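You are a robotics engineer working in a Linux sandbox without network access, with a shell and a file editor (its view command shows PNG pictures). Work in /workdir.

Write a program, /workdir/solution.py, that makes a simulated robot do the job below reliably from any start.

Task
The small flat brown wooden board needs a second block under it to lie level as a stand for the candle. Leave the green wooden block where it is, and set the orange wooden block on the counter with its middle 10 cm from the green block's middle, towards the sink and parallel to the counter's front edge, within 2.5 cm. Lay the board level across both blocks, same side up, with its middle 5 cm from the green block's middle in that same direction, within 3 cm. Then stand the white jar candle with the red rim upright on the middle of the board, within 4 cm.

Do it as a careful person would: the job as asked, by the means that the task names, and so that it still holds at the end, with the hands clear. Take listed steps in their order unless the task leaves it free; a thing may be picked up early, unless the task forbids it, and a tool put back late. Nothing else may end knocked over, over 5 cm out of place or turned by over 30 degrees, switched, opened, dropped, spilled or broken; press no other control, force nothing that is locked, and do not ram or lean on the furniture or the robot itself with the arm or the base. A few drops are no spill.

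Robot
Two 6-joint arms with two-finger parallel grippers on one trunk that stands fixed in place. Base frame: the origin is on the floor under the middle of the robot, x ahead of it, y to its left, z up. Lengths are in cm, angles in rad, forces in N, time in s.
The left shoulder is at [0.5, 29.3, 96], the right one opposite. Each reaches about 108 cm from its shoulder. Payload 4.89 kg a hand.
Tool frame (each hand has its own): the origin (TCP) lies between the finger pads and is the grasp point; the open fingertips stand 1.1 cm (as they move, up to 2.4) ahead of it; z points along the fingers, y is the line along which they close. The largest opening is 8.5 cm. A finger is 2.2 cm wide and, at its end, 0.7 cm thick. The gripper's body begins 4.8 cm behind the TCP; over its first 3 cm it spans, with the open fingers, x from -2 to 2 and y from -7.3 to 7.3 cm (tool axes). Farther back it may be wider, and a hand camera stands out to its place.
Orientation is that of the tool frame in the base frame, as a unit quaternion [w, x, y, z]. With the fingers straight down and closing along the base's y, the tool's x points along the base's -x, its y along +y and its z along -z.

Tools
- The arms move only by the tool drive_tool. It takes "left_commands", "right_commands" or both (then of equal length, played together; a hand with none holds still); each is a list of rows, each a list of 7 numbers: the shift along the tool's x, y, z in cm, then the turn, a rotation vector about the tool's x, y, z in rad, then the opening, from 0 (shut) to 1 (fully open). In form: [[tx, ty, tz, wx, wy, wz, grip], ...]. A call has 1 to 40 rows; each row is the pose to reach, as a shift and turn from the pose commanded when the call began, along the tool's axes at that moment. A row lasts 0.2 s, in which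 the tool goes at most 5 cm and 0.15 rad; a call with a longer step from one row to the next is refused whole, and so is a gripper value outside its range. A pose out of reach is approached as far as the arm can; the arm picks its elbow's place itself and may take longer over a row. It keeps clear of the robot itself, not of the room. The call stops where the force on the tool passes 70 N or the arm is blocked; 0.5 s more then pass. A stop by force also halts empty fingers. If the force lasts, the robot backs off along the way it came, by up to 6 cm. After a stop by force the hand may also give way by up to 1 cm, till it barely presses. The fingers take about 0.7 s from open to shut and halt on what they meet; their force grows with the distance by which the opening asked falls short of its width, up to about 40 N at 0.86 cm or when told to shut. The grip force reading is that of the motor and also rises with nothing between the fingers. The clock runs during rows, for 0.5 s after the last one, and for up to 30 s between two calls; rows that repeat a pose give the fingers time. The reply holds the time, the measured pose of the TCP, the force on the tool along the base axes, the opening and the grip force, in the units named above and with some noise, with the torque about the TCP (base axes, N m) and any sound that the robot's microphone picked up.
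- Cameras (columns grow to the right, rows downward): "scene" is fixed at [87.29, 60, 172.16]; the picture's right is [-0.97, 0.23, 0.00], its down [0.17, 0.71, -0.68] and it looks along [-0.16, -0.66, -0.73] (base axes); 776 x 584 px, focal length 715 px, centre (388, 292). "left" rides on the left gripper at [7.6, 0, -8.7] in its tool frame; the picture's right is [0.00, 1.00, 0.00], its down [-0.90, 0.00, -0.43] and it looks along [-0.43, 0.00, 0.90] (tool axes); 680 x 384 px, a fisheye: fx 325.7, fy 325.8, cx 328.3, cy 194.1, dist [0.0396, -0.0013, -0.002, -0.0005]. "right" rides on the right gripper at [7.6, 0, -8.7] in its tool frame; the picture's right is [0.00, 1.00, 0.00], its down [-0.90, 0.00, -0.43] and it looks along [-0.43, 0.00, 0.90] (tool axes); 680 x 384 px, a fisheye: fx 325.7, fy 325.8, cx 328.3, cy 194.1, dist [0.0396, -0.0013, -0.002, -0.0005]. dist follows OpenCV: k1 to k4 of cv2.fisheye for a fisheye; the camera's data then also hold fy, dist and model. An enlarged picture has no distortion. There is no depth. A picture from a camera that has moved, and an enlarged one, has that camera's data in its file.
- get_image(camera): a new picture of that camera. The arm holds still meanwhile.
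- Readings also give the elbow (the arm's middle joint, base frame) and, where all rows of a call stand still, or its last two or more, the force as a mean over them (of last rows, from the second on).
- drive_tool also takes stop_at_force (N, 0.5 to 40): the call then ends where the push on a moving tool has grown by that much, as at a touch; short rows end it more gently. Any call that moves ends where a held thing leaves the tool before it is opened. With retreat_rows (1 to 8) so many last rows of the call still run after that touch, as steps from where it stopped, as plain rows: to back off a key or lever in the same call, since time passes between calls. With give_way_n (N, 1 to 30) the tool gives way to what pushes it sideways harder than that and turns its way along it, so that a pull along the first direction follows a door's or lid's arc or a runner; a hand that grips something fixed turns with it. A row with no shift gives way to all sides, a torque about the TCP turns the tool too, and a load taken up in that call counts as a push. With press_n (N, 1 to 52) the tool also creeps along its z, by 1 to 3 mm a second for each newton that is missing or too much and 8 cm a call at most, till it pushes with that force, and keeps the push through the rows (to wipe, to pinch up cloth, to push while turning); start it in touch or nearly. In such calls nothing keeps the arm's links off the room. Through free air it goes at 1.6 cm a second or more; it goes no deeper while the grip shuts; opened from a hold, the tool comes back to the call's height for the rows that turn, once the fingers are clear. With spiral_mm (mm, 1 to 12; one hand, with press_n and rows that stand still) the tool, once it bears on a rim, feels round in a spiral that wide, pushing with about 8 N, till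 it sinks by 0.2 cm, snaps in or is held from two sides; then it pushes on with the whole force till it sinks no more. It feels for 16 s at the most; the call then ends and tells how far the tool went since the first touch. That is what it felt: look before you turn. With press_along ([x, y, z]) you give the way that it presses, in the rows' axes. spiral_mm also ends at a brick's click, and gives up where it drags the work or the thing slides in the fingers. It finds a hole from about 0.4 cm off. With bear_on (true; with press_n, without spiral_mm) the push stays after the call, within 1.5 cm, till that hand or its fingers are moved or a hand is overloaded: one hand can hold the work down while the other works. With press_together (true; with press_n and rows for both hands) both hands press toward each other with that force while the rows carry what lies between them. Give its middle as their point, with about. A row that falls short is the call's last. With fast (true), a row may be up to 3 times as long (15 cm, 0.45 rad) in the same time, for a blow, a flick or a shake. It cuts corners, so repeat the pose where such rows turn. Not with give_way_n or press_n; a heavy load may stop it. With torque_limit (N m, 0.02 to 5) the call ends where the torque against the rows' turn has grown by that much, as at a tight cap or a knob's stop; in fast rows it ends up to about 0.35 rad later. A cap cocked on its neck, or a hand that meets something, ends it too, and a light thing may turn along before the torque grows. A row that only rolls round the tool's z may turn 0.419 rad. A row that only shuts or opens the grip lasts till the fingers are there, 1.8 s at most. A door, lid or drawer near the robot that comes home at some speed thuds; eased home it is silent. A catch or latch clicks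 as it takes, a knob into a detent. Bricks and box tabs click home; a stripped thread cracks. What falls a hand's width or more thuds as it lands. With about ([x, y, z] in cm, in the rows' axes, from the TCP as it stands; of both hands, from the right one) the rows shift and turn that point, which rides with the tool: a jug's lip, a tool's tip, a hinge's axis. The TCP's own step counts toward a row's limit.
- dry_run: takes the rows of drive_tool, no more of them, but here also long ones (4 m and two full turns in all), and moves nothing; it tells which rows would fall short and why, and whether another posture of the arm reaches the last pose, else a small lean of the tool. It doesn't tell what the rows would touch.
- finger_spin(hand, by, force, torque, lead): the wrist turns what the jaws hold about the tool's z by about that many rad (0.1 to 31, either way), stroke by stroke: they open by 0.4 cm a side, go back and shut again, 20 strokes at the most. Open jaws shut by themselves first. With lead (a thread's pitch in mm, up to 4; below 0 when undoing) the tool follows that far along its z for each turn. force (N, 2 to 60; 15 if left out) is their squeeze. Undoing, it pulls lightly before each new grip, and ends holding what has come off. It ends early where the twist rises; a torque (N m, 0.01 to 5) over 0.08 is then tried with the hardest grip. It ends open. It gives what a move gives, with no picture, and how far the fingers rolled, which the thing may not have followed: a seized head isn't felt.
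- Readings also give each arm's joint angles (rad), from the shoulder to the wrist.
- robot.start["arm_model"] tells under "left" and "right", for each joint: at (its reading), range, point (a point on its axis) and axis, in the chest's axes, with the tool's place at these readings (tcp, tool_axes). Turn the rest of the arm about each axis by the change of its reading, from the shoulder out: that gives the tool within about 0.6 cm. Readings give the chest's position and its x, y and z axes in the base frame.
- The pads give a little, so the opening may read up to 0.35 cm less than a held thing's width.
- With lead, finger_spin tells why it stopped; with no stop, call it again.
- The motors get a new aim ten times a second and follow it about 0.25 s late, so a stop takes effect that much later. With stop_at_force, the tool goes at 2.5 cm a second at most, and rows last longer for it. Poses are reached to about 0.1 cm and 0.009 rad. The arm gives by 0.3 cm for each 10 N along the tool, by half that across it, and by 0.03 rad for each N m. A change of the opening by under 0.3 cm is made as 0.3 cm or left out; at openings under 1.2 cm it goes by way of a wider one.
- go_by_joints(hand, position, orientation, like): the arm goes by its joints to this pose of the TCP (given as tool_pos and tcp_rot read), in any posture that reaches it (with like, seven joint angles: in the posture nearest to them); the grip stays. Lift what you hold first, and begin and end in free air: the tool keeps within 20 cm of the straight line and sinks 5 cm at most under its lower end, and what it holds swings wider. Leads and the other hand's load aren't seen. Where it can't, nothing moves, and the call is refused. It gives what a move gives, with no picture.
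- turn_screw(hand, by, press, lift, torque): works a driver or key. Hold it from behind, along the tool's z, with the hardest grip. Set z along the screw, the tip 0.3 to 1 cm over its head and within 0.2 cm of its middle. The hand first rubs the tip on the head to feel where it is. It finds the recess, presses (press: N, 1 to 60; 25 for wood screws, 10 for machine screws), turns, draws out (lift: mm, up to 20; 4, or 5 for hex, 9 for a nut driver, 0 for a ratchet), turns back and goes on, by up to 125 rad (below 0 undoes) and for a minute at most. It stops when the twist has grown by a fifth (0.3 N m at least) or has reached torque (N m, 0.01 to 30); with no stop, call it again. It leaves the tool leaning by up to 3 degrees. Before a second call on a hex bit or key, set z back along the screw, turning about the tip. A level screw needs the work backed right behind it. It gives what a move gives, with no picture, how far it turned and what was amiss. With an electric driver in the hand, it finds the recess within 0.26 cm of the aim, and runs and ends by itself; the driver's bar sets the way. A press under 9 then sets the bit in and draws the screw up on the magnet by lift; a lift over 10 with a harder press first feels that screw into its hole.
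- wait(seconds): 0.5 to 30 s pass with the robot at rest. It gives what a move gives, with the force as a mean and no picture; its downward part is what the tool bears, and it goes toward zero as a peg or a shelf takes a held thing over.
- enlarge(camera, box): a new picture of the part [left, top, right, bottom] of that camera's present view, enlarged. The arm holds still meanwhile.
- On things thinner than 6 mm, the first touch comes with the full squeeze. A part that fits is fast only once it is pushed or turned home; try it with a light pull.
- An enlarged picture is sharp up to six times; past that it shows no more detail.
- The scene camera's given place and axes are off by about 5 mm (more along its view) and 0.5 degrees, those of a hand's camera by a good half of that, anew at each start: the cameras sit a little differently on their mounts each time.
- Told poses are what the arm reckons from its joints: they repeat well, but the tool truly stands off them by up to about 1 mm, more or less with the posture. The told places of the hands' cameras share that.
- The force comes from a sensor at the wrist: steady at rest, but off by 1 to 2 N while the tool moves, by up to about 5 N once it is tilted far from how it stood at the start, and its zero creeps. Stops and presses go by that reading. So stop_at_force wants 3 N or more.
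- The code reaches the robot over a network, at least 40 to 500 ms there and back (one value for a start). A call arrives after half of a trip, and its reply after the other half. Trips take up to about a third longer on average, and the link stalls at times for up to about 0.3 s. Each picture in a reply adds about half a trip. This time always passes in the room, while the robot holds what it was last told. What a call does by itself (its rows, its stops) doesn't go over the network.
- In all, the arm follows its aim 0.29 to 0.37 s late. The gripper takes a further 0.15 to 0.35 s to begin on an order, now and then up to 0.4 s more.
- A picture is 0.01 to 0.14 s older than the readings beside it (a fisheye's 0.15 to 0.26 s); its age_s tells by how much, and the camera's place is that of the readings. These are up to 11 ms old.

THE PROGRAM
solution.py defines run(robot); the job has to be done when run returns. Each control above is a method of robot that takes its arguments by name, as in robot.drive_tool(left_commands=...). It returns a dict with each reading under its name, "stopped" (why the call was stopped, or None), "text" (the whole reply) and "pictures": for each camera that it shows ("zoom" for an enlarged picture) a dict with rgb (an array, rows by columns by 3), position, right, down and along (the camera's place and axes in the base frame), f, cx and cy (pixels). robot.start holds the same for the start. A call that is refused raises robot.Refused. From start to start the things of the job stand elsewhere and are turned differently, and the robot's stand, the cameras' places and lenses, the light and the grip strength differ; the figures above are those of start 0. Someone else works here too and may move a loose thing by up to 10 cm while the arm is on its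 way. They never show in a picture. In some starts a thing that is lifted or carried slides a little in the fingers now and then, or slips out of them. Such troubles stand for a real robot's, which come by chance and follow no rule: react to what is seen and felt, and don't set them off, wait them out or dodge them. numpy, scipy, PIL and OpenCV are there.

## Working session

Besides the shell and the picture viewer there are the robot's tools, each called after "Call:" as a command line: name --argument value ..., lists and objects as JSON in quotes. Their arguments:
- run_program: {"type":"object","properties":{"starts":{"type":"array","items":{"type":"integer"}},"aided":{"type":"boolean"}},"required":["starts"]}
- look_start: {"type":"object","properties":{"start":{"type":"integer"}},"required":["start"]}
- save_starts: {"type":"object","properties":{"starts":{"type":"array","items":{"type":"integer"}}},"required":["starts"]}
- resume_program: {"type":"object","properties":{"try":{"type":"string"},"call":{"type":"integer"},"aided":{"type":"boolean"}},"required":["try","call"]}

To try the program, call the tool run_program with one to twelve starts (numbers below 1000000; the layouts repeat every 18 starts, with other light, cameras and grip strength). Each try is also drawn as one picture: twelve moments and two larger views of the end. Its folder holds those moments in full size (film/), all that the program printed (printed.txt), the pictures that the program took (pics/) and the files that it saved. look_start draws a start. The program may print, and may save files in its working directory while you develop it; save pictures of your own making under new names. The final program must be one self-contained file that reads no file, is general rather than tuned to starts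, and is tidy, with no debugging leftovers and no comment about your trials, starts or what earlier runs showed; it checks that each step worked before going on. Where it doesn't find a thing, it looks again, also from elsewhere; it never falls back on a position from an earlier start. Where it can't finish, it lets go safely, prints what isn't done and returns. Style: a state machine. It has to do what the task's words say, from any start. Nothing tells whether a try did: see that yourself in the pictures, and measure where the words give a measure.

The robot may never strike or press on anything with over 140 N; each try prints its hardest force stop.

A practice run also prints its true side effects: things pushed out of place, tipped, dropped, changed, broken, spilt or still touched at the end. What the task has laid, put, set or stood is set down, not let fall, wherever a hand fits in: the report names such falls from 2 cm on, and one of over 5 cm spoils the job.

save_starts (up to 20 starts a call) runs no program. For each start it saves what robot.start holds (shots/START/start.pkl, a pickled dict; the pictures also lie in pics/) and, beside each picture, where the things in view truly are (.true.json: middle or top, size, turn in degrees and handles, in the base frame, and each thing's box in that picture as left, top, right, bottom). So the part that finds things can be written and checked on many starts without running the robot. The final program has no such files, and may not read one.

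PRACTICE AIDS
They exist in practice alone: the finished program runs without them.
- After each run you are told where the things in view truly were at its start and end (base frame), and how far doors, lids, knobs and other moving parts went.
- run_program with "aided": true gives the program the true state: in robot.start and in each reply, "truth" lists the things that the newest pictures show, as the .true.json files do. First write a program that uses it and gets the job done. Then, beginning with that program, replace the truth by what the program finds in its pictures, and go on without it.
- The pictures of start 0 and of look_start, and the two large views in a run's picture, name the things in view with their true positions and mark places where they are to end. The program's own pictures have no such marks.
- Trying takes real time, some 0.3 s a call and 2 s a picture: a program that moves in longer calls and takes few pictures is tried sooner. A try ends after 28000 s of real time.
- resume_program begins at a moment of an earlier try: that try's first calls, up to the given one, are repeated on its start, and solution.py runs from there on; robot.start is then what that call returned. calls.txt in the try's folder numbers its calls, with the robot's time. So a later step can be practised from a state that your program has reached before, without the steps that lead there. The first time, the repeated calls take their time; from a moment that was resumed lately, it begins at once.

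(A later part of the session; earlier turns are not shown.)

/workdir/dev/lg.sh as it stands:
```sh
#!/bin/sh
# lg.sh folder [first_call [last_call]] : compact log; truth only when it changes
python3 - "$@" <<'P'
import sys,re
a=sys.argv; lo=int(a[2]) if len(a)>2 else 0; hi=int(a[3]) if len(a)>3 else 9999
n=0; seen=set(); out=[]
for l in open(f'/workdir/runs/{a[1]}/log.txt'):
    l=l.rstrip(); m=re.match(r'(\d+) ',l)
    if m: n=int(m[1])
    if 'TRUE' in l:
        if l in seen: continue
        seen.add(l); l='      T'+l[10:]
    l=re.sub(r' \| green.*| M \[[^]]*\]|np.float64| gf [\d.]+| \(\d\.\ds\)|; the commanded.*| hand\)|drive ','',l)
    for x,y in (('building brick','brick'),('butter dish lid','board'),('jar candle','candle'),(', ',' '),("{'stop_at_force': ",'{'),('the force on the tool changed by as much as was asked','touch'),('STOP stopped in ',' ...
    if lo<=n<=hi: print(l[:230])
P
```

```bash
cd /workdir && dev/lg.sh 009_start6 26 36 | grep -v image; grep -A1 -E "STATE (lay_board|stand_candle)" runs/009_start6/log.txt | grep route; grep -B3 -A0 -E "^(120|138) " runs/009_start6/log.txt | grep route; echo; dev/lg.sh 009_start2 10 150 | grep -v -E "image|^[0-9]+ t [0-9.]+ (left|right) 2 " | cut -c1-170
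```

```text
26 t 50.9 left 2  p [85.76 22.39 108.49] F [-0.5 0.5 0.6] w 8.52
   look ('left' 'orange') -> orange [88.03 18.57 91] yaw -90 seen 1.00
STATE inspect_board
   route left [91.9 34.7 104.5 2.6 -0.5 -0]
28 t 54.1 left 8  p [91.87 34.71 104.53] F [-0.7 1 1.1] w 8.52
29 t 55.3 left 2  p [91.88 34.69 104.55] F [-0.6 0.9 1.1] w 8.52
   look ('left' 'board') -> board [97.59 31.27 91] yaw 0 seen 1.00
STATE draw_board
31 t 58.2 left 2  p [91.88 34.69 104.55] F [-0.9 0.6 0.8] w 4.72
   route left [87 34.7 97.7 1.5 -0 0] [102 31.3 97.7 0 0.6 0] [107.9 31.3 97.7 0 0.6 0]
32 t 66.4 left 35  p [107.89 31.3 97.61] F [-1.5 1.1 1.4] w 4.72
      T board [89 34 91.6] yaw 0 tilt 0
   look ('left' 'board') -> 
34 t 69.4 left 9 {5} p [107.85 31.3 93.7] F [-0.9 0.8 1.6] w 4.72
35 t 78.2 left 40 {15} p [87.87 31.17 93.57] F [0.4 0.9 2.3] w 4.72
36 t 83.3 left 21 {15} p [77.99 31.18 93.6] F [0.1 1.2 2.7] w 4.72
   route left [75.0, 13.5, 99.0, 0.0, 1.6, 1.6] [80.6, 13.5, 99.0, -0.0, 1.4, 1.6] (0.2s)
   route left [75.0, 13.5, 99.0, 0.0, 1.6, 1.6] [80.5, 13.5, 99.0, -0.0, 1.4, 1.6] (0.2s)
   route left [75.0, 13.4, 99.0, 0.0, 1.6, 1.6] [80.5, 13.4, 99.0, -0.0, 1.4, 1.6] (0.2s)
   route left [88.5, 13.4, 109.8, 0.0, 0.8, 0.0] [88.5, 18.3, 109.8, 0.0, 0.8, 0.0] (0.1s)
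   route left [88.5, 4.4, 109.2, 0.0, 0.5, 0.0] [88.5, 18.3, 109.2, 0.0, 0.5, 0.0] (0.1s)
   route left [75.0, -1.7, 108.1, 1.4, -0.2, 0.0] [81.0, -1.7, 108.1, 0.0, 0.8, 0.0] [91.5, -7.7, 108.1, 0.0, 0.8, 0.0] (0.2s)
   route left [81.0, 7.3, 107.5, 1.4, -0.2, 0.0] [84.0, 7.3, 107.5, 0.0, 0.5, 0.0] [91.6, 1.3, 107.5, 0.0, 0.5, 0.0] (0.1s)

   route right [78.7 -30.9 106.8 -1.6 -0.4 0] [78.7 -36.9 98.8 -1.6 -0.4 0]
11 t 21.9 right 14  p [78.76 -36.82 98.75] F [-0.2 0.5 0.9] w 7.25
   look ('right' 'orange') -> orange [79.4 -36.6 91] yaw -90 seen 0.95
14 t 25.9 right 10 {6} p [79.45 -36.6 93.83] F [-0.2 0.2 1.5] w 7.25
      T brick [79.4 -37.1 93] yaw -90 tilt 0
   look ('right' 'orange') -> orange [79.62 -36.57 91] yaw -88 seen 0.81
17 t 29.7 right 3  p [79.43 -36.61 95.29] F [-0.2 0.6 0.1] w 4.01
STATE set_block
   route right [75 -21.6 95.3 -1.6 -0.4 0] [75 -9.6 95.3 -1.6 -0.4 0] [87.4 -0.2 95.3 -1.6 -0.4 0]
18 t 35.2 right 23  p [87.53 -0.15 95.35] F [-0.5 0.2 0.5] w 4.01
19 t 37.2 right 8 {5} p [87.39 -0.21 93.99] F [-0.4 0.3 1.7] w 4.01 STOP row 7 (right: touch
20 t 39.5 right 6  p [87.39 -0.2 93.98] F [-0.1 0.6 1.1] w 6.84
21 t 41.4 right 6  p [87.38 -0.23 99.01] F [-0.4 0.4 0.5] w 6.84
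STATE inspect_blocks
   route right [94.1 -13.8 107.2 -2.6 -0.5 -0]
22 t 44.5 right 11  p [94.04 -13.76 107.28] F [-0.2 0.6 0.6] w 6.84
      T brick [87.4 -0.7 93] yaw -92 tilt 0
   look ('right' 'green') -> green [100.36 -10.12 91] yaw -89 seen 1.00
STATE take_block
STATE push_block
   route right [40 -42 120 0 0 0]
26 t 54.5 right 27  p [39.9 -41.74 120.09] F [0.6 0.5 -0.1] w 8.52
   route left [81.3 -0.2 98.8 -0 0.7 0]
27 t 59.1 left 19  p [81.22 -0.17 98.79] F [-0.7 1.1 -2.5] w 4.73
   look ('left' 'orange') -> orange [86.01 -0.88 91] yaw -87 seen 0.66
STATE inspect_blocks
   route left [40 42 120 0 0 0]
29 t 64.1 left 19  p [40.12 42 120.1] F [0.4 -0.1 -0.4] w 4.73
   route right [94.1 -13.8 107.2 -2.6 -0.5 -0]
30 t 70.2 right 27  p [94.04 -13.69 107.29] F [-0.6 0.6 1.4] w 8.52
   look ('right' 'green') -> green [100.36 -10.12 91] yaw -89 seen 1.00
STATE take_block
STATE push_block
   route right [40 -42 120 0 0 0]
34 t 79.1 right 27  p [39.88 -41.86 119.83] F [0.3 0.4 0.1] w 8.52
   route left [79.9 -0.9 98.8 -0 0.7 0]
35 t 83.6 left 19  p [79.92 -0.78 98.75] F [-0.8 1.3 -2.4] w 4.73
   look ('left' 'orange') -> orange [85.93 -0.85 91] yaw -83 seen 0.65
37 t 87.2 left 11 {6} p [79.89 -0.86 93.79] F [-0.8 1 -2] w 4.73
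38 t 94.7 left 34 {10} p [96.24 -0.94 93.79] F [-1.1 0.8 -2.8] w 4.73
39 t 96.2 left 4  p [95.27 -0.84 93.81] F [0.4 1.1 -2.3] w 4.73
40 t 98.1 left 6  p [95.17 -0.86 98.78] F [-0.2 1.3 -2.4] w 4.73
STATE inspect_blocks
   route left [40 42 120 0 0 0]
41 t 103.2 left 22  p [40.06 42.19 119.74] F [0.7 -0.1 -0.8] w 4.73
   route right [94.1 -13.8 107.2 -2.6 -0.5 -0]
42 t 109.3 right 27  p [94.1 -13.87 107.1] F [-0.4 0.4 1.1] w 8.52
      T brick [100.4 -0.7 93] yaw -90 tilt 0
   look ('right' 'green') -> green [100.36 -10.07 91] yaw -89 seen 1.00
   route right [94.1 -3.8 107.2 -2.6 -0.5 0]
45 t 112.3 right 4  p [94.04 -3.78 107.23] F [0 0.1 0.9] w 8.52
   look ('right' 'orange') -> orange [100.82 -0.47 91] yaw -89 seen 1.00
STATE inspect_board
   route right [71.9 21 105.7 -2.1 -0.3 -0]
48 t 116.8 right 11  p [71.97 21.06 105.7] F [-0.3 0.5 0.7] w 8.52
   look ('right' 'board') -> 
   route right [40 -42 120 0 0 0]
51 t 124.2 right 22  p [40.27 -42.15 119.84] F [0 0.6 0.3] w 8.52
   route left [76.6 29.2 105.7 1 -0.3 -0]
52 t 127.5 left 13  p [76.59 29.12 105.64] F [1 -0.2 0.1] w 4.73
   look ('left' 'board') -> board [74.73 25.18 91] yaw 1 seen 0.98
STATE draw_board
   route left [85.8 25.4 97.4 0 0 0]
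56 t 134.7 left 13  p [85.84 25.46 97.4] F [-0.4 -0.2 -0.4] w 4.73
   look ('left' 'board') -> 
58 t 137.7 left 9 {5} p [85.84 25.43 93.43] F [0.4 0.1 0.4] w 4.73
59 t 141.8 left 17 {15} p [78.13 25.18 93.47] F [1 -0.3 -0.4] w 4.73
61 t 144.8 left 6  p [78.96 25.2 98.36] F [0.5 0.4 -0.6] w 4.73
STATE inspect_board
   route left [73 25 105.7 0 -0.3 -0]
62 t 146.3 left 4  p [73 25 105.77] F [0.4 -1.2 -0.4] w 4.73
      T board [68.3 25 91.6] yaw 1 tilt 0
   look ('left' 'board') -> board [68.02 24.81 91] yaw 2 seen 0.97
STATE take_board
   route left [46.9 15 114 -0 0.5 0]
66 t 152.7 left 10  p [46.93 15.08 113.99] F [-0.2 0.5 -1.7] w 5.45
67 t 157.8 go_by left 0  p [52.96 18.98 110.03] F [-0.2 -0.7 -4.2] w 5.45
   route left [54.4 24.3 103.7 0 1.6 1.6]
68 t 159.3 left 4  p [54.41 24.37 103.65] F [-1.4 -0.8 -3.7] w 5.45
   look ('left' 'board') -> board [67.11 25.56 91] yaw 3 seen 0.72
   route left [54.4 24.3 91.7 0 1.6 1.6]
70 t 162 left 5  p [54.34 24.31 91.6] F [-0.9 -0.8 -3.7] w 5.45
71 t 165.5 left 14 {6} p [60.59 24.58 91.64] F [-0.8 -0.7 -3.7] w 5.45
73 t 168.7 left 3  p [60.58 24.59 93.16] F [-1.1 -0.9 -5.4] w 1.27
STATE lay_board
   route left [72 -2.6 99 0 1.6 1.6] [91.3 -2.6 99 0 1.6 1.6] [91.3 -2.6 99 -0 1.4 1.6]
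74 t 175.5 left 29  p [91.23 -2.71 98.85] F [-1 0 -4.7] w 1.27
75 t 177.8 left 9 {4} p [91.24 -2.66 97.39] F [-0.8 -0.2 -4.3] w 1.27 STOP row 9 (left: touch
76 t 180.3 left 6  p [91.24 -2.67 97.42] F [-1.2 -0.7 -3.5] w 5.4
77 t 182.7 left 8  p [84.71 -2.67 97.4] F [-0.7 0 -4.3] w 5.4
STATE inspect_board
   route left [52.9 19 110 -0 1.6 1.6]
78 t 186 left 13  p [52.96 18.96 110.04] F [-0.2 -0.9 -3.8] w 5.4
79 t 191 go_by left 0  p [46.94 15.01 113.99] F [-0.2 1 -1.6] w 5.4
   route left [93.7 5.6 106.9 2.1 -0.7 -0]
80 t 197.5 left 29  p [93.7 5.76 106.79] F [1.5 1.4 -1.3] w 5.4
      T board [98.7 -2.4 95.6] yaw 0 tilt 0
   look ('left' 'board') -> board [99.25 -2.24 95] yaw 0 seen 0.99
STATE inspect_candle
   route left [84.6 -15 114.1 2.1 -0.7 -0]
83 t 202 left 8  p [84.66 -15.06 113.98] F [2.2 0.9 -1.4] w 8.47
   look ('left' 'candle') -> candle [90.3 -23.34 91] yaw 0 seen 1.00
STATE take_candle
STATE recover
STATE inspect_board
   route left [93 1.4 108.5 2.6 -0.5 0]
86 t 205.9 left 8  p [92.86 1.43 108.52] F [0.5 0.4 -1.9] w 8.47
   look ('left' 'board') -> board [99.26 -2.14 95] yaw 0 seen 0.90
STATE take_board
   route left [46.9 15 114 -0 0.5 0]
90 t 216.2 left 32  p [46.98 15.13 114.18] F [0.3 0.4 -1.7] w 5.4
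91 t 221.2 go_by left 0  p [52.95 19.03 109.98] F [-0.7 -0.9 -3.5] w 5.4
   route left [85.7 -2.2 109.1 0 1.4 1.6]
92 t 224.5 left 13  p [85.71 -2.21 108.97] F [-0.2 0.3 -3.6] w 5.4
   look ('left' 'board') -> board [99.06 -1.96 95] yaw -0 seen 0.89
   route left [85.7 -2.2 97.1 0 1.4 1.6]
94 t 227.1 left 5  p [85.69 -2.15 97.09] F [-1.1 -0.3 -3.6] w 5.4
95 t 230.6 left 14 {6} p [91.71 -2.2 97] F [-1.1 -0.6 -3.5] w 5.4
97 t 233.8 left 3  p [91.71 -2.15 98.34] F [-0.6 -0.7 -5.2] w 1.27
STATE lay_board
   route left [93.2 -4.9 99 -0.1 1.4 1.6]
98 t 235.2 left 3  p [93.25 -4.86 98.89] F [-0.8 0.1 -4.7] w 1.27
99 t 237.7 left 9 {4} p [93.25 -4.93 97.15] F [0.4 0.2 -1.7] w 1.27
100 t 241 left 6  p [93.26 -4.96 97.07] F [-0.6 -0.4 -3.9] w 5.4
101 t 243.3 left 8  p [86.76 -4.24 97.08] F [0.2 -0.4 -4.3] w 5.4
STATE inspect_board
   route left [52.9 19 110 -0 1.6 1.6]
102 t 246.8 left 14  p [52.97 19.02 110.12] F [-0.6 -1 -3.9] w 5.4
103 t 251.8 go_by left 0  p [46.96 15.04 113.97] F [-0.4 0.6 -2.2] w 5.4
   route left [91 -5.6 106.9 -3.1 -0.7 -0]
104 t 260.2 left 38  p [90.97 -5.62 106.92] F [-0.2 1.2 -2.3] w 5.4
      T board [100.2 -5.8 95.6] yaw -5 tilt 0
   look ('left' 'board') -> board [100.62 -5.38 95] yaw -6 seen 0.96
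STATE inspect_candle
   route left [78.8 -23.3 111.9 -3.1 -0.9 -0]
107 t 264.7 left 8  p [78.75 -23.3 111.98] F [-0.3 1.2 -2.9] w 8.47
   look ('left' 'candle') -> candle [90.17 -22.92 91] yaw 0 seen 1.00
STATE take_candle
   route left [40 42 120 0 0 0]
111 t 275.8 left 35  p [40.05 41.96 119.97] F [0.6 -0.6 -0.5] w 8.47
   route right [87.8 -18.5 108.1 0.6 0.8 0]
112 t 279.9 right 17  p [87.79 -18.54 108.04] F [-0.2 0.9 1.7] w 4.2
   look ('right' 'candle') -> candle [89.06 -23.4 91] yaw 0 seen 1.00
STATE inspect_candle
   route right [84 -21.1 112 2.3 -0.1 0] [85 -21.1 116.9 2.6 -0.3 0]
114 t 286.7 right 28  p [84.94 -21 116.93] F [0.5 0.5 -0.1] w 4.2
   look ('right' 'candle') -> candle [90.07 -23.49 91] yaw 0 seen 1.00
STATE take_candle
   route right [84 -21 112.1 2.3 -0.1 0] [87.7 -19.1 108.1 0.6 0.8 0]
118 t 297 right 28  p [87.63 -19.08 108.11] F [-0.5 0.5 1.6] w 4.2
   look ('right' 'candle') -> candle [89.03 -23.4 91] yaw 0 seen 1.00
120 t 301 right 14 {5} p [87.66 -19.05 102.09] F [-0.5 1 1.9] w 4.2
122 t 304 right 3  p [87.64 -19.05 103.49] F [-0.4 0.9 -4] w 1.15
STATE stand_candle
   route right [98.4 -10 109.9 0.6 0.8 0] [98.4 -0.9 109.9 0.6 0.8 0]
123 t 308.5 right 14  p [98.31 -0.96 109.94] F [-0.4 1.1 -2.9] w 0.48
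124 t 309.9 right 13 {5} p [98.35 -1.01 109.74] F [-0.9 0.4 -0.1] w 0.48 STOP row 4 (right: touch
125 t 314.1 right 6  p [98.34 -0.94 109.71] F [0.3 -0.4 1.6] w 4.25
126 t 316.2 right 7  p [98.36 -0.99 115.66] F [-0.5 1.1 0.9] w 4.25
STATE inspect_candle
   route right [75 -5.4 115.7 1.6 0.2 0] [75 -5.4 115.7 2.8 -0.7 0] [89.3 -5.4 117.2 3.1 -0.9 0]
127 t 324.6 right 38  p [89.25 -5.44 117.28] F [-0.2 0.5 1.3] w 4.25
      T brick [100 8.2 93] yaw -101 tilt 0
      T board [99.9 6.8 95.6] yaw -39 tilt 0
      T candle [104.5 -15.7 96.4] yaw -139 tilt 90
      T brick [98.6 0 93] yaw -96 tilt 0
   look ('right' 'candle') -> 
   route right [40 -42 120 0 0 0]
130 t 334.4 right 35  p [39.99 -41.91 119.88] F [0.4 0.9 0.4] w 8.52
   route left [89.3 -5.4 117.2 -3.1 -0.9 -0]
131 t 342.1 left 35  p [89.29 -5.41 117.08] F [-0.2 0.7 -2.7] w 8.47
   look ('left' 'candle') -> 
   look ('scene' 'candle') -> 
   route left [72 22 121.1 -1.6 -0.3 0] [64.4 22 122 -0 0.3 0]
135 t 352.9 left 39  p [64.58 22.05 122.02] F [1 0.8 -2] w 8.47
   look ('left' 'candle') -> 
   route left [40 42 120 0 0 0]
137 t 356.2 left 11  p [39.96 41.97 119.87] F [0.8 -0.4 -0.7] w 8.47
   route right [64.4 -22 122 -0 0.3 0]
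138 t 359.1 right 11  p [64.27 -21.85 121.95] F [0.1 0.5 0.8] w 8.52
   look ('right' 'candle') -> 
   route right [40 -42 120 0 0 0]
140 t 362.6 right 11  p [39.99 -41.89 119.96] F [0.3 0.6 0.4] w 8.52
   route left [64.4 40 122 -0.5 0.3 0]
141 t 365.1 left 9  p [64.44 39.93 121.93] F [0.3 0.8 -1.1] w 8.47
   look ('left' 'candle') -> 
   route left [40 42 120 0 0 0]
143 t 368.2 left 9  p [40.03 42.02 119.94] F [0.2 -0.1 -0.6] w 8.47
   route right [64.4 -40 122 0.5 0.3 0]
144 t 370.7 right 9  p [64.42 -40 121.89] F [0.1 0.6 1.3] w 8.52
   look ('right' 'candle') -> 
   route right [40 -42 120 0 0 0]
146 t 373.7 right 9  p [39.97 -42 120.06] F [0.5 0.4 0.4] w 8.52
   route left [64.4 8 122 0.4 0.3 0]
147 t 377 left 13  p [64.38 8.07 121.84] F [-0.3 0.5 -1.7] w 8.47
   look ('left' 'candle') -> 
   route left [40 42 120 0 0 0]
149 t 380.8 left 13  p [40.2 42.06 120.11] F [0.4 -0.7 -1.1] w 8.47
   route right [64.4 -8 122 -0.4 0.3 0]
150 t 384.1 right 13  p [64.34 -7.93 121.83] F [0.2 0.6 0.3] w 8.52
```

View /workdir/runs/009_start2/film.png

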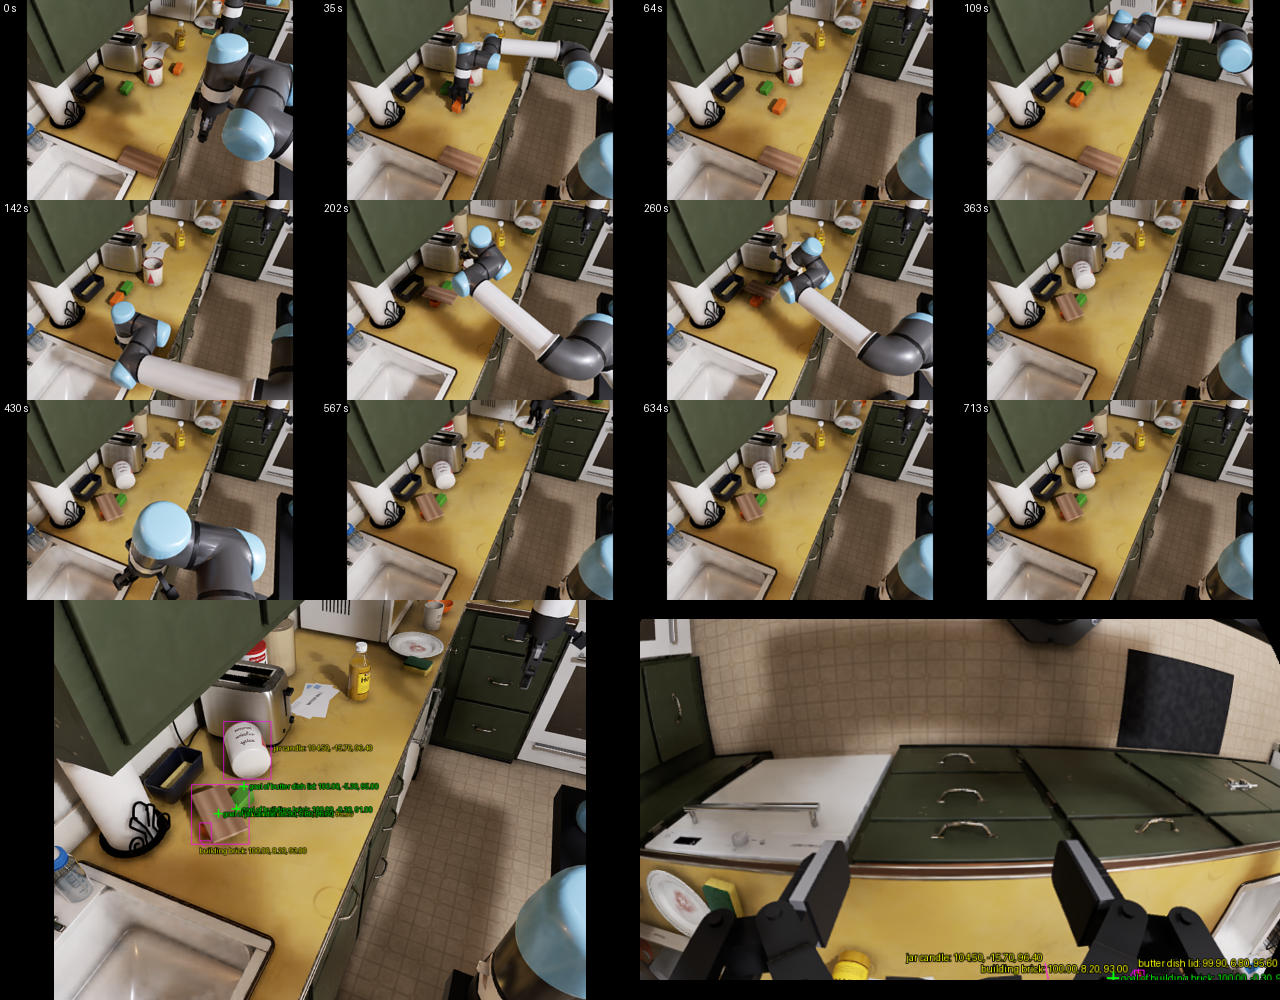

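```bash
cd /workdir && cat src/a_head.py src/b_vision.py
```

```text
"""Build a stand from two blocks and a board, and put the jar candle on it.

The orange block is pinched across its width.  The board is wider than the jaws, so it is drawn over the
counter's front edge and taken by its faces.  The jar is wider too and is carried by its wall.
Lengths are in cm and angles in rad, in the robot's base frame.  A pose is the six numbers x, y, z,
heading, lean and roll; see tool_axes.
"""
import itertools
import math
from collections import Counter
from dataclasses import dataclass, replace

import cv2
import numpy as np
from scipy.sparse import coo_matrix
from scipy.sparse.csgraph import dijkstra
from scipy.spatial.transform import Rotation

# The room.
COUNTER_Z = 91.0
CABINET_Z = 129.5            # underside of the wall cabinets
CABINET_DEPTH = 30.0         # their doors, from the counter's front edge
EDGE_TRIM = 0.1              # metal strip in front of the yellow top

# The things: length, width and height.
SIZE = {"green": (8.0, 4.0, 4.0), "orange": (8.0, 4.0, 4.0),
        "board": (17.4, 8.9, 1.3), "candle": (10.8, 10.8, 12.5)}
RIM_RADIUS = 5.3
BLOCK_TOP = COUNTER_Z + SIZE["green"][2]
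STAND_TOP = BLOCK_TOP + SIZE["board"][2]

# The job.
BLOCK_OFFSET, BOARD_OFFSET = 10.0, 5.0
TOLERANCE = {"orange": 1.5, "board": 2.0, "candle": 3.0}
BASES = {"green": [COUNTER_Z], "orange": [COUNTER_Z],
         "board": [COUNTER_Z, BLOCK_TOP], "candle": [COUNTER_Z, STAND_TOP]}
OVERHANG = 4.8               # of the board over the edge, to take it by its faces
BOARD_TILT = 0.175           # nose down, so that the gripper's body stays off the counter
CARRY_LIFT = 1.5
MAX_VISITS = 9               # to any one state

# The hand.
FULL_WIDTH = 8.5
HOLDING_WIDTH = {"orange": (3.3, 5.8), "board": (0.8, 1.9), "candle": (0.4, 2.0)}
RELEASE_WIDTH = {"orange": 6.8, "board": 5.4, "candle": 4.2}
HOVER = {"orange": 5.0, "board": 5.0, "candle": 6.0}
PAIR_WIDTH = 4.7             # between two fingertips that push or drag
CAMERA = np.array([7.6, 0.0, -8.7])
LEVEL = math.pi / 2          # lean and roll of a hand that closes up and down

UP = np.array([0.0, 0.0, 1.0])


class Setback(Exception):
    """A step did not work out."""


# ---------------------------------------------------------------- geometry

def norm(v):
    return float(np.linalg.norm(v))


def gap(first, second):
    """Distance as seen from above."""
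    return norm(first[:2] - second[:2])


def wrap(angle, period=2 * math.pi):
    return (angle + period / 2) % period - period / 2


def direction(yaw):
    return np.array([math.cos(yaw), math.sin(yaw), 0.0])


def at_height(point, z):
    return np.array([point[0], point[1], z])


def turn(angle):
    return Rotation.from_rotvec(angle * UP).as_matrix()


def make_pose(position, heading, lean, roll=0.0):
    return np.array([*position, heading, lean, roll], float)


def shifted(pose, shift):
    return pose + np.concatenate([shift, np.zeros(3)])


def fingertip(width):
    """How far the fingertips stand ahead of the TCP."""
    return 2.4 - 1.3 * (width / FULL_WIDTH) ** 2


def tool_axes(poses):
    """Fingers point down, then lean towards the heading.  Without roll they close level and across it."""
    return Rotation.from_euler("ZYZ", poses[..., 3:] * [1, -1, 1] + [0, math.pi, 0]).as_matrix()


def subdivide(poses, step, turn_step=0.12):
    """The poses, with more between them so that no step is longer than given."""
    fine = [poses[0]]
    for start, end in zip(poses, poses[1:]):
        count = max(norm((end - start)[:3]) / step, np.abs(end - start)[3:].sum() / turn_step, 1)
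        fine.extend(np.linspace(start, end, math.ceil(count) + 1)[1:])
    return np.array(fine)


@dataclass
class Thing:
    """One of the job's things; foot is the middle of its underside and yaw the way of its length."""
    name: str
    foot: np.ndarray
    yaw: float = 0.0
    seen: float = 1.0

    @property
    def top(self):
        return self.foot[2] + SIZE[self.name][2]

    def corners(self):
        length, width, _ = SIZE[self.name]
        along, across = direction(self.yaw) * length / 2, direction(self.yaw + math.pi / 2) * width / 2
        return self.foot + np.array([along + across, along - across, -along - across, -along + across])

    def skin(self):
        """Points spread over the thing's sides."""
        if self.name == "candle":
            outline = [self.foot + SIZE["candle"][0] / 2 * direction(a) for a in np.radians(range(0, 360, 24))]
        else:
            corners = self.corners()
            outline = np.linspace(corners, np.roll(corners, 1, 0), 5, endpoint=False).reshape(-1, 3)
        return np.vstack([outline, outline + SIZE[self.name][2] * UP])

    def distance(self, points):
        """Signed distance of points from the thing's surface."""
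        length, width, height = SIZE[self.name]
        offset = points - self.foot
        above = np.abs(offset[..., 2] - height / 2) - height / 2
        if self.name == "candle":
            return box_distance(np.hypot(offset[..., 0], offset[..., 1]) - width / 2, above)
        return box_distance(np.abs(offset @ direction(self.yaw)) - length / 2,
                            np.abs(offset @ direction(self.yaw + math.pi / 2)) - width / 2, above)


def box_distance(*gaps):
    """Signed distance from a box, given the gap to it along each of its axes."""
    gaps = np.array(gaps)
    return np.sqrt((np.maximum(gaps, 0) ** 2).sum(0)) + np.minimum(gaps.max(0), 0)


@dataclass
class Edge:
    """The counter's front edge; heading points into the counter, and the sink lies to the left of that."""
    point: np.ndarray
    heading: float

    @property
    def inward(self):
        return direction(self.heading)

    @property
    def sinkward(self):
        return direction(self.heading + math.pi / 2)

    def depth(self, points):
        return (points - self.point) @ self.inward

    def along(self, points):
        return (points - self.point) @ self.sinkward

    def place(self, depth, along, z):
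        return at_height(self.point + depth * self.inward + along * self.sinkward, z)


# ------------------------------------------------------------------ vision

class Grid:
    """A raster laid on a level plane: columns run along x and rows along y."""

    def __init__(self, low, high, z, step):
        self.low, self.z, self.step = np.array(low[:2], float), z, step
        x, y = np.meshgrid(np.arange(low[0], high[0], step), np.arange(low[1], high[1], step))
        self.points = np.stack([x, y, np.full_like(x, z)], -1)

    @classmethod
    def around(cls, point, half, z, step):
        return cls(point[:2] - half, point[:2] + half, z, step)

    @classmethod
    def workspace(cls, z, step):
        return cls((40, -75), (125, 65), z, step)

    def point(self, column, row):
        return at_height(self.low + self.step * np.array([column, row]), self.z)


class View:
    """One picture, sorted into the colours that matter, with the means to find things in it."""

    def __init__(self, picture):
        self.picture = picture
        self.eye = np.asarray(picture["position"], float)
        rgb = cv2.GaussianBlur(picture["rgb"].astype(np.float32), (0, 0), 0.7)
        red, green, blue = rgb[..., 0], rgb[..., 1], rgb[..., 2]
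        hue = (green - blue) / np.maximum(red - blue, 1)
        saturation = (red - blue) / np.maximum(red, 1)
        # Bright colours come out paler and yellower, so the limits follow the brightness.
        yellow = hue > 0.48 + 0.12 * (np.maximum(red - 100, 0) / 155) ** 1.5
        vivid = saturation > 0.90 - 0.0013 * red
        yellow &= ~((red > 248) & (saturation > 0.62) & (hue < 0.72))
        warm = ~yellow & (hue > 0.2) & (red > 30)
        masks = {
            "counter": yellow & (hue < 1.05) & (saturation > 0.62 - 0.0016 * red) & (red > 30),
            "orange": warm & vivid,
            "board": warm & ~vivid & (saturation > 0.56 - 0.0017 * red),
            "green": (green > 1.15 * red + 2) & (green > 1.6 * blue + 4),
            "reddish": (hue < 0.44) & (saturation > 0.2),
            "redness": np.log((red + 8) / (green + 8)),
            "picture": np.ones(red.shape, bool),
        }
        self.masks = {name: mask.astype(np.float32) for name, mask in masks.items()}

    def pixels(self, points):
        camera, offset = self.picture, points - self.eye
        x, y, z = (offset @ np.asarray(camera[axis]) for axis in ("right", "down", "along"))
        if camera.get("model") == "fisheye":
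            radius = np.maximum(np.hypot(x, y), 1e-6)
            angle = np.minimum(np.arctan2(radius, z), 1.5)
            scale = angle * np.polyval([*camera["dist"][::-1], 1], angle ** 2) / radius
        else:
            scale = 1 / np.maximum(z, 1e-3)
        return (camera["cx"] + camera["f"] * x * scale,
                camera["cy"] + camera.get("fy", camera["f"]) * y * scale)

    def sample(self, grid, *names):
        """The named masks as they fall on the grid."""
        u, v = (np.clip(c, -10, 5000).astype(np.float32) for c in self.pixels(grid.points))
        return [cv2.remap(self.masks[name], u, v, cv2.INTER_LINEAR) for name in names]

    def cast(self, points, z):
        """Where the lines of sight through the points meet a level plane."""
        ray = points - self.eye
        return self.eye + ray * ((z - self.eye[2]) / ray[..., 2])[..., None]

    def find_edge(self):
        """Fit a line to where the yellow top begins, seen from the robot."""
        grid = Grid.workspace(COUNTER_Z, 0.2)
        top, shown = self.sample(grid, "counter", "picture")
        solid = cv2.morphologyEx((top > 0.5).astype(np.uint8), cv2.MORPH_OPEN, np.ones((5, 11), np.uint8))
        rows = np.arange(len(solid))
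        first = solid.argmax(1)
        valid = (first > 5) & (shown[rows, np.maximum(first - 5, 0)] > 0.9)
        x, y = grid.points[rows, first][valid, :2].T
        best = np.zeros(0, bool)
        for i, j in itertools.combinations(range(0, len(x), 20), 2):
            slope = (x[j] - x[i]) / (y[j] - y[i])
            near = np.abs(x[i] + slope * (y - y[i]) - x) < 0.4
            if abs(slope) < 0.6 and near.sum() > best.sum():
                best = near
        if best.sum() * grid.step < 25:
            return None
        slope, start = np.polyfit(y[best], x[best], 1)
        return Edge(np.array([start - grid.step / 2 - EDGE_TRIM, 0.0, COUNTER_Z]), -math.atan(slope))

    def find(self, name, base, edge, near=None):
        """The thing, taken to stand at height base: anywhere on the counter, or within 15 cm of near."""
        top = base + SIZE[name][2]
        if self.eye[2] < top + 3:
            return None
        grid = Grid.workspace(top, 0.4) if near is None else Grid.around(near, 24, top, 0.4)
        colour = self.red_lines(grid) if name == "candle" else self.sample(grid, name)[0]
        depth = edge.depth(grid.points)
        colour *= (depth > (-3 if name == "candle" else -0.5)) & (depth < 52)
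        if name == "candle":
            likeness, fit = self.ring_match(colour, grid.step), self.fit_rim
        else:
            size = int(SIZE[name][1] / grid.step) | 1
            likeness, fit = cv2.blur(colour, (size, size)), self.fit_box
        found = []
        for _ in range(3):
            _, peak, _, spot = cv2.minMaxLoc(likeness)
            if peak < 0.2:
                break
            found.append(fit(name, at_height(grid.point(*spot), base)))
            cv2.circle(likeness, spot, int(0.7 * SIZE[name][0] / grid.step), 0, -1)
        found = [thing for thing in found if thing and -1 < edge.depth(thing.foot) < 48
                 and (near is None or gap(thing.foot, near) < 15)]
        return max(found, key=lambda thing: thing.seen, default=None)

    def silhouette(self, thing, step, half):
        """How far each point lies inside the box's outline, as an image about the middle of its top."""
        corners = thing.corners()
        lower = self.cast(corners + UP * 0.4, thing.top)
        outline = np.vstack([corners, lower])[:, :2] - thing.foot[:2]
        hull = cv2.convexHull(outline.astype(np.float32))[:, 0]
        x, y = np.meshgrid(*[step * np.arange(-half, half + 1, dtype=np.float32)] * 2)
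        inside = np.full(x.shape, np.inf, np.float32)
        for start, end in zip(hull, np.roll(hull, -1, 0)):
            dx, dy = (end - start) / max(norm(end - start), 1e-6)
            inside = np.minimum(inside, dx * (y - start[1]) - dy * (x - start[0]))
        return inside

    def fit_box(self, name, foot):
        """Place the box's outline so that it covers its own colour and none of the bare counter."""
        length, width, height = SIZE[name]
        thing = Thing(name, foot)
        slant = gap(foot, self.eye) / (self.eye[2] - foot[2])
        reach = math.hypot(length, width) / 2 + min(height * slant, 12) + 1.5
        for step, search, turns in ((0.4, 0.5 * length, np.radians(np.arange(-90, 90, 6))),
                                    (0.2, 1.6, np.radians(np.arange(-8, 9, 2))),
                                    (0.1, 1.2, np.radians(np.arange(-2, 3, 1)))):
            half, slack = int(reach / step), int(search / step)
            grid = Grid.around(thing.foot, (half + slack) * step + 1e-6, thing.top, step)
            own, bare = self.sample(grid, name, "counter")
            evidence = 1.05 * own - bare - 0.05
            shapes = [np.clip((self.silhouette(replace(thing, yaw=thing.yaw + t), step, half) + 0.1) / 0.5, 0, 1)
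                      for t in turns]
            area = np.mean([shape.sum() for shape in shapes])
            scores = np.array([cv2.matchTemplate(evidence, shape, cv2.TM_CCORR) for shape in shapes]) / area
            k, rows, columns = np.nonzero(scores >= scores.max() - 0.003)
            spread = step * math.hypot(np.ptp(rows), np.ptp(columns))
            if np.ptp(turns[k]) > 1.0:
                k = k[:1]
            thing = Thing(name, at_height(grid.point(columns.mean() + half, rows.mean() + half), foot[2]),
                          wrap(thing.yaw + turns[k].mean(), math.pi))
        own, bare = self.sample(Grid.around(thing.foot, half * step + 1e-6, thing.top, step), name, "counter")
        inside = self.silhouette(thing, step, half)
        core, halo = inside > 0.5, (inside < -0.4) & (inside > -1.2)
        seen, misfit = own[core].mean(), bare[core].mean() + own[halo].mean()
        if seen < 0.3 or misfit > 0.15 or spread > 1.2:
            return None
        return replace(thing, seen=float(seen - misfit))

    def red_lines(self, grid):
        """Where the grid crosses something red and narrow."""
        redness, reddish = self.sample(grid, "redness", "reddish")
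        size = int(2.0 / grid.step) | 1
        ridge = cv2.morphologyEx(redness, cv2.MORPH_TOPHAT, np.ones((size, size), np.uint8))
        nearby = cv2.dilate(ridge, np.ones((size // 2, size // 2), np.uint8))
        return ((ridge > 0.1) & (ridge > 0.6 * nearby) & (reddish > 0.4)).astype(np.float32)

    @staticmethod
    def ring_match(red, step):
        """How much of a rim-sized red ring, with no red just inside it, lies about each point."""
        half = int(RIM_RADIUS / step) + 3
        radius = step * np.hypot(*np.mgrid[-half:half + 1, -half:half + 1])
        ring, inner = np.abs(radius - RIM_RADIUS) < 0.4, np.abs(radius - 0.7 * RIM_RADIUS) < 0.6
        kernel = (ring / ring.sum() - inner / inner.sum()).astype(np.float32)
        return cv2.filter2D(cv2.dilate(red, np.ones((2, 2))), -1, kernel, borderType=cv2.BORDER_CONSTANT)

    def fit_rim(self, name, foot):
        """Fit a circle to the red rim; it has its true size only if the jar stands upright at that height."""
        grid = Grid.around(foot, 8, foot[2] + SIZE[name][2] - 0.1, 0.1)
        points = grid.points[self.red_lines(grid) > 0][:, :2]
        middle, radius = foot[:2], RIM_RADIUS
        for band in (1.0, 0.8, 0.6, 0.5):
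            rim = points[np.abs(np.linalg.norm(points - middle, axis=1) - radius) < band]
            if len(rim) < 60:
                return None
            fit = np.linalg.lstsq(np.column_stack([2 * rim, np.ones(len(rim))]), (rim ** 2).sum(1), rcond=None)[0]
            middle, radius = fit[:2], math.sqrt(fit[2] + fit[:2] @ fit[:2])
        offset = rim - middle
        true = np.abs(np.linalg.norm(offset, axis=1) - radius) < 0.15
        sectors = np.histogram(np.arctan2(offset[true, 1], offset[true, 0]), 36, (-math.pi, math.pi))[0]
        seen = float((sectors > 5).mean())
        if seen < 0.5 or abs(radius - RIM_RADIUS) > 0.35:
            return None
        return Thing(name, at_height(middle, foot[2]), 0.0, seen)
```

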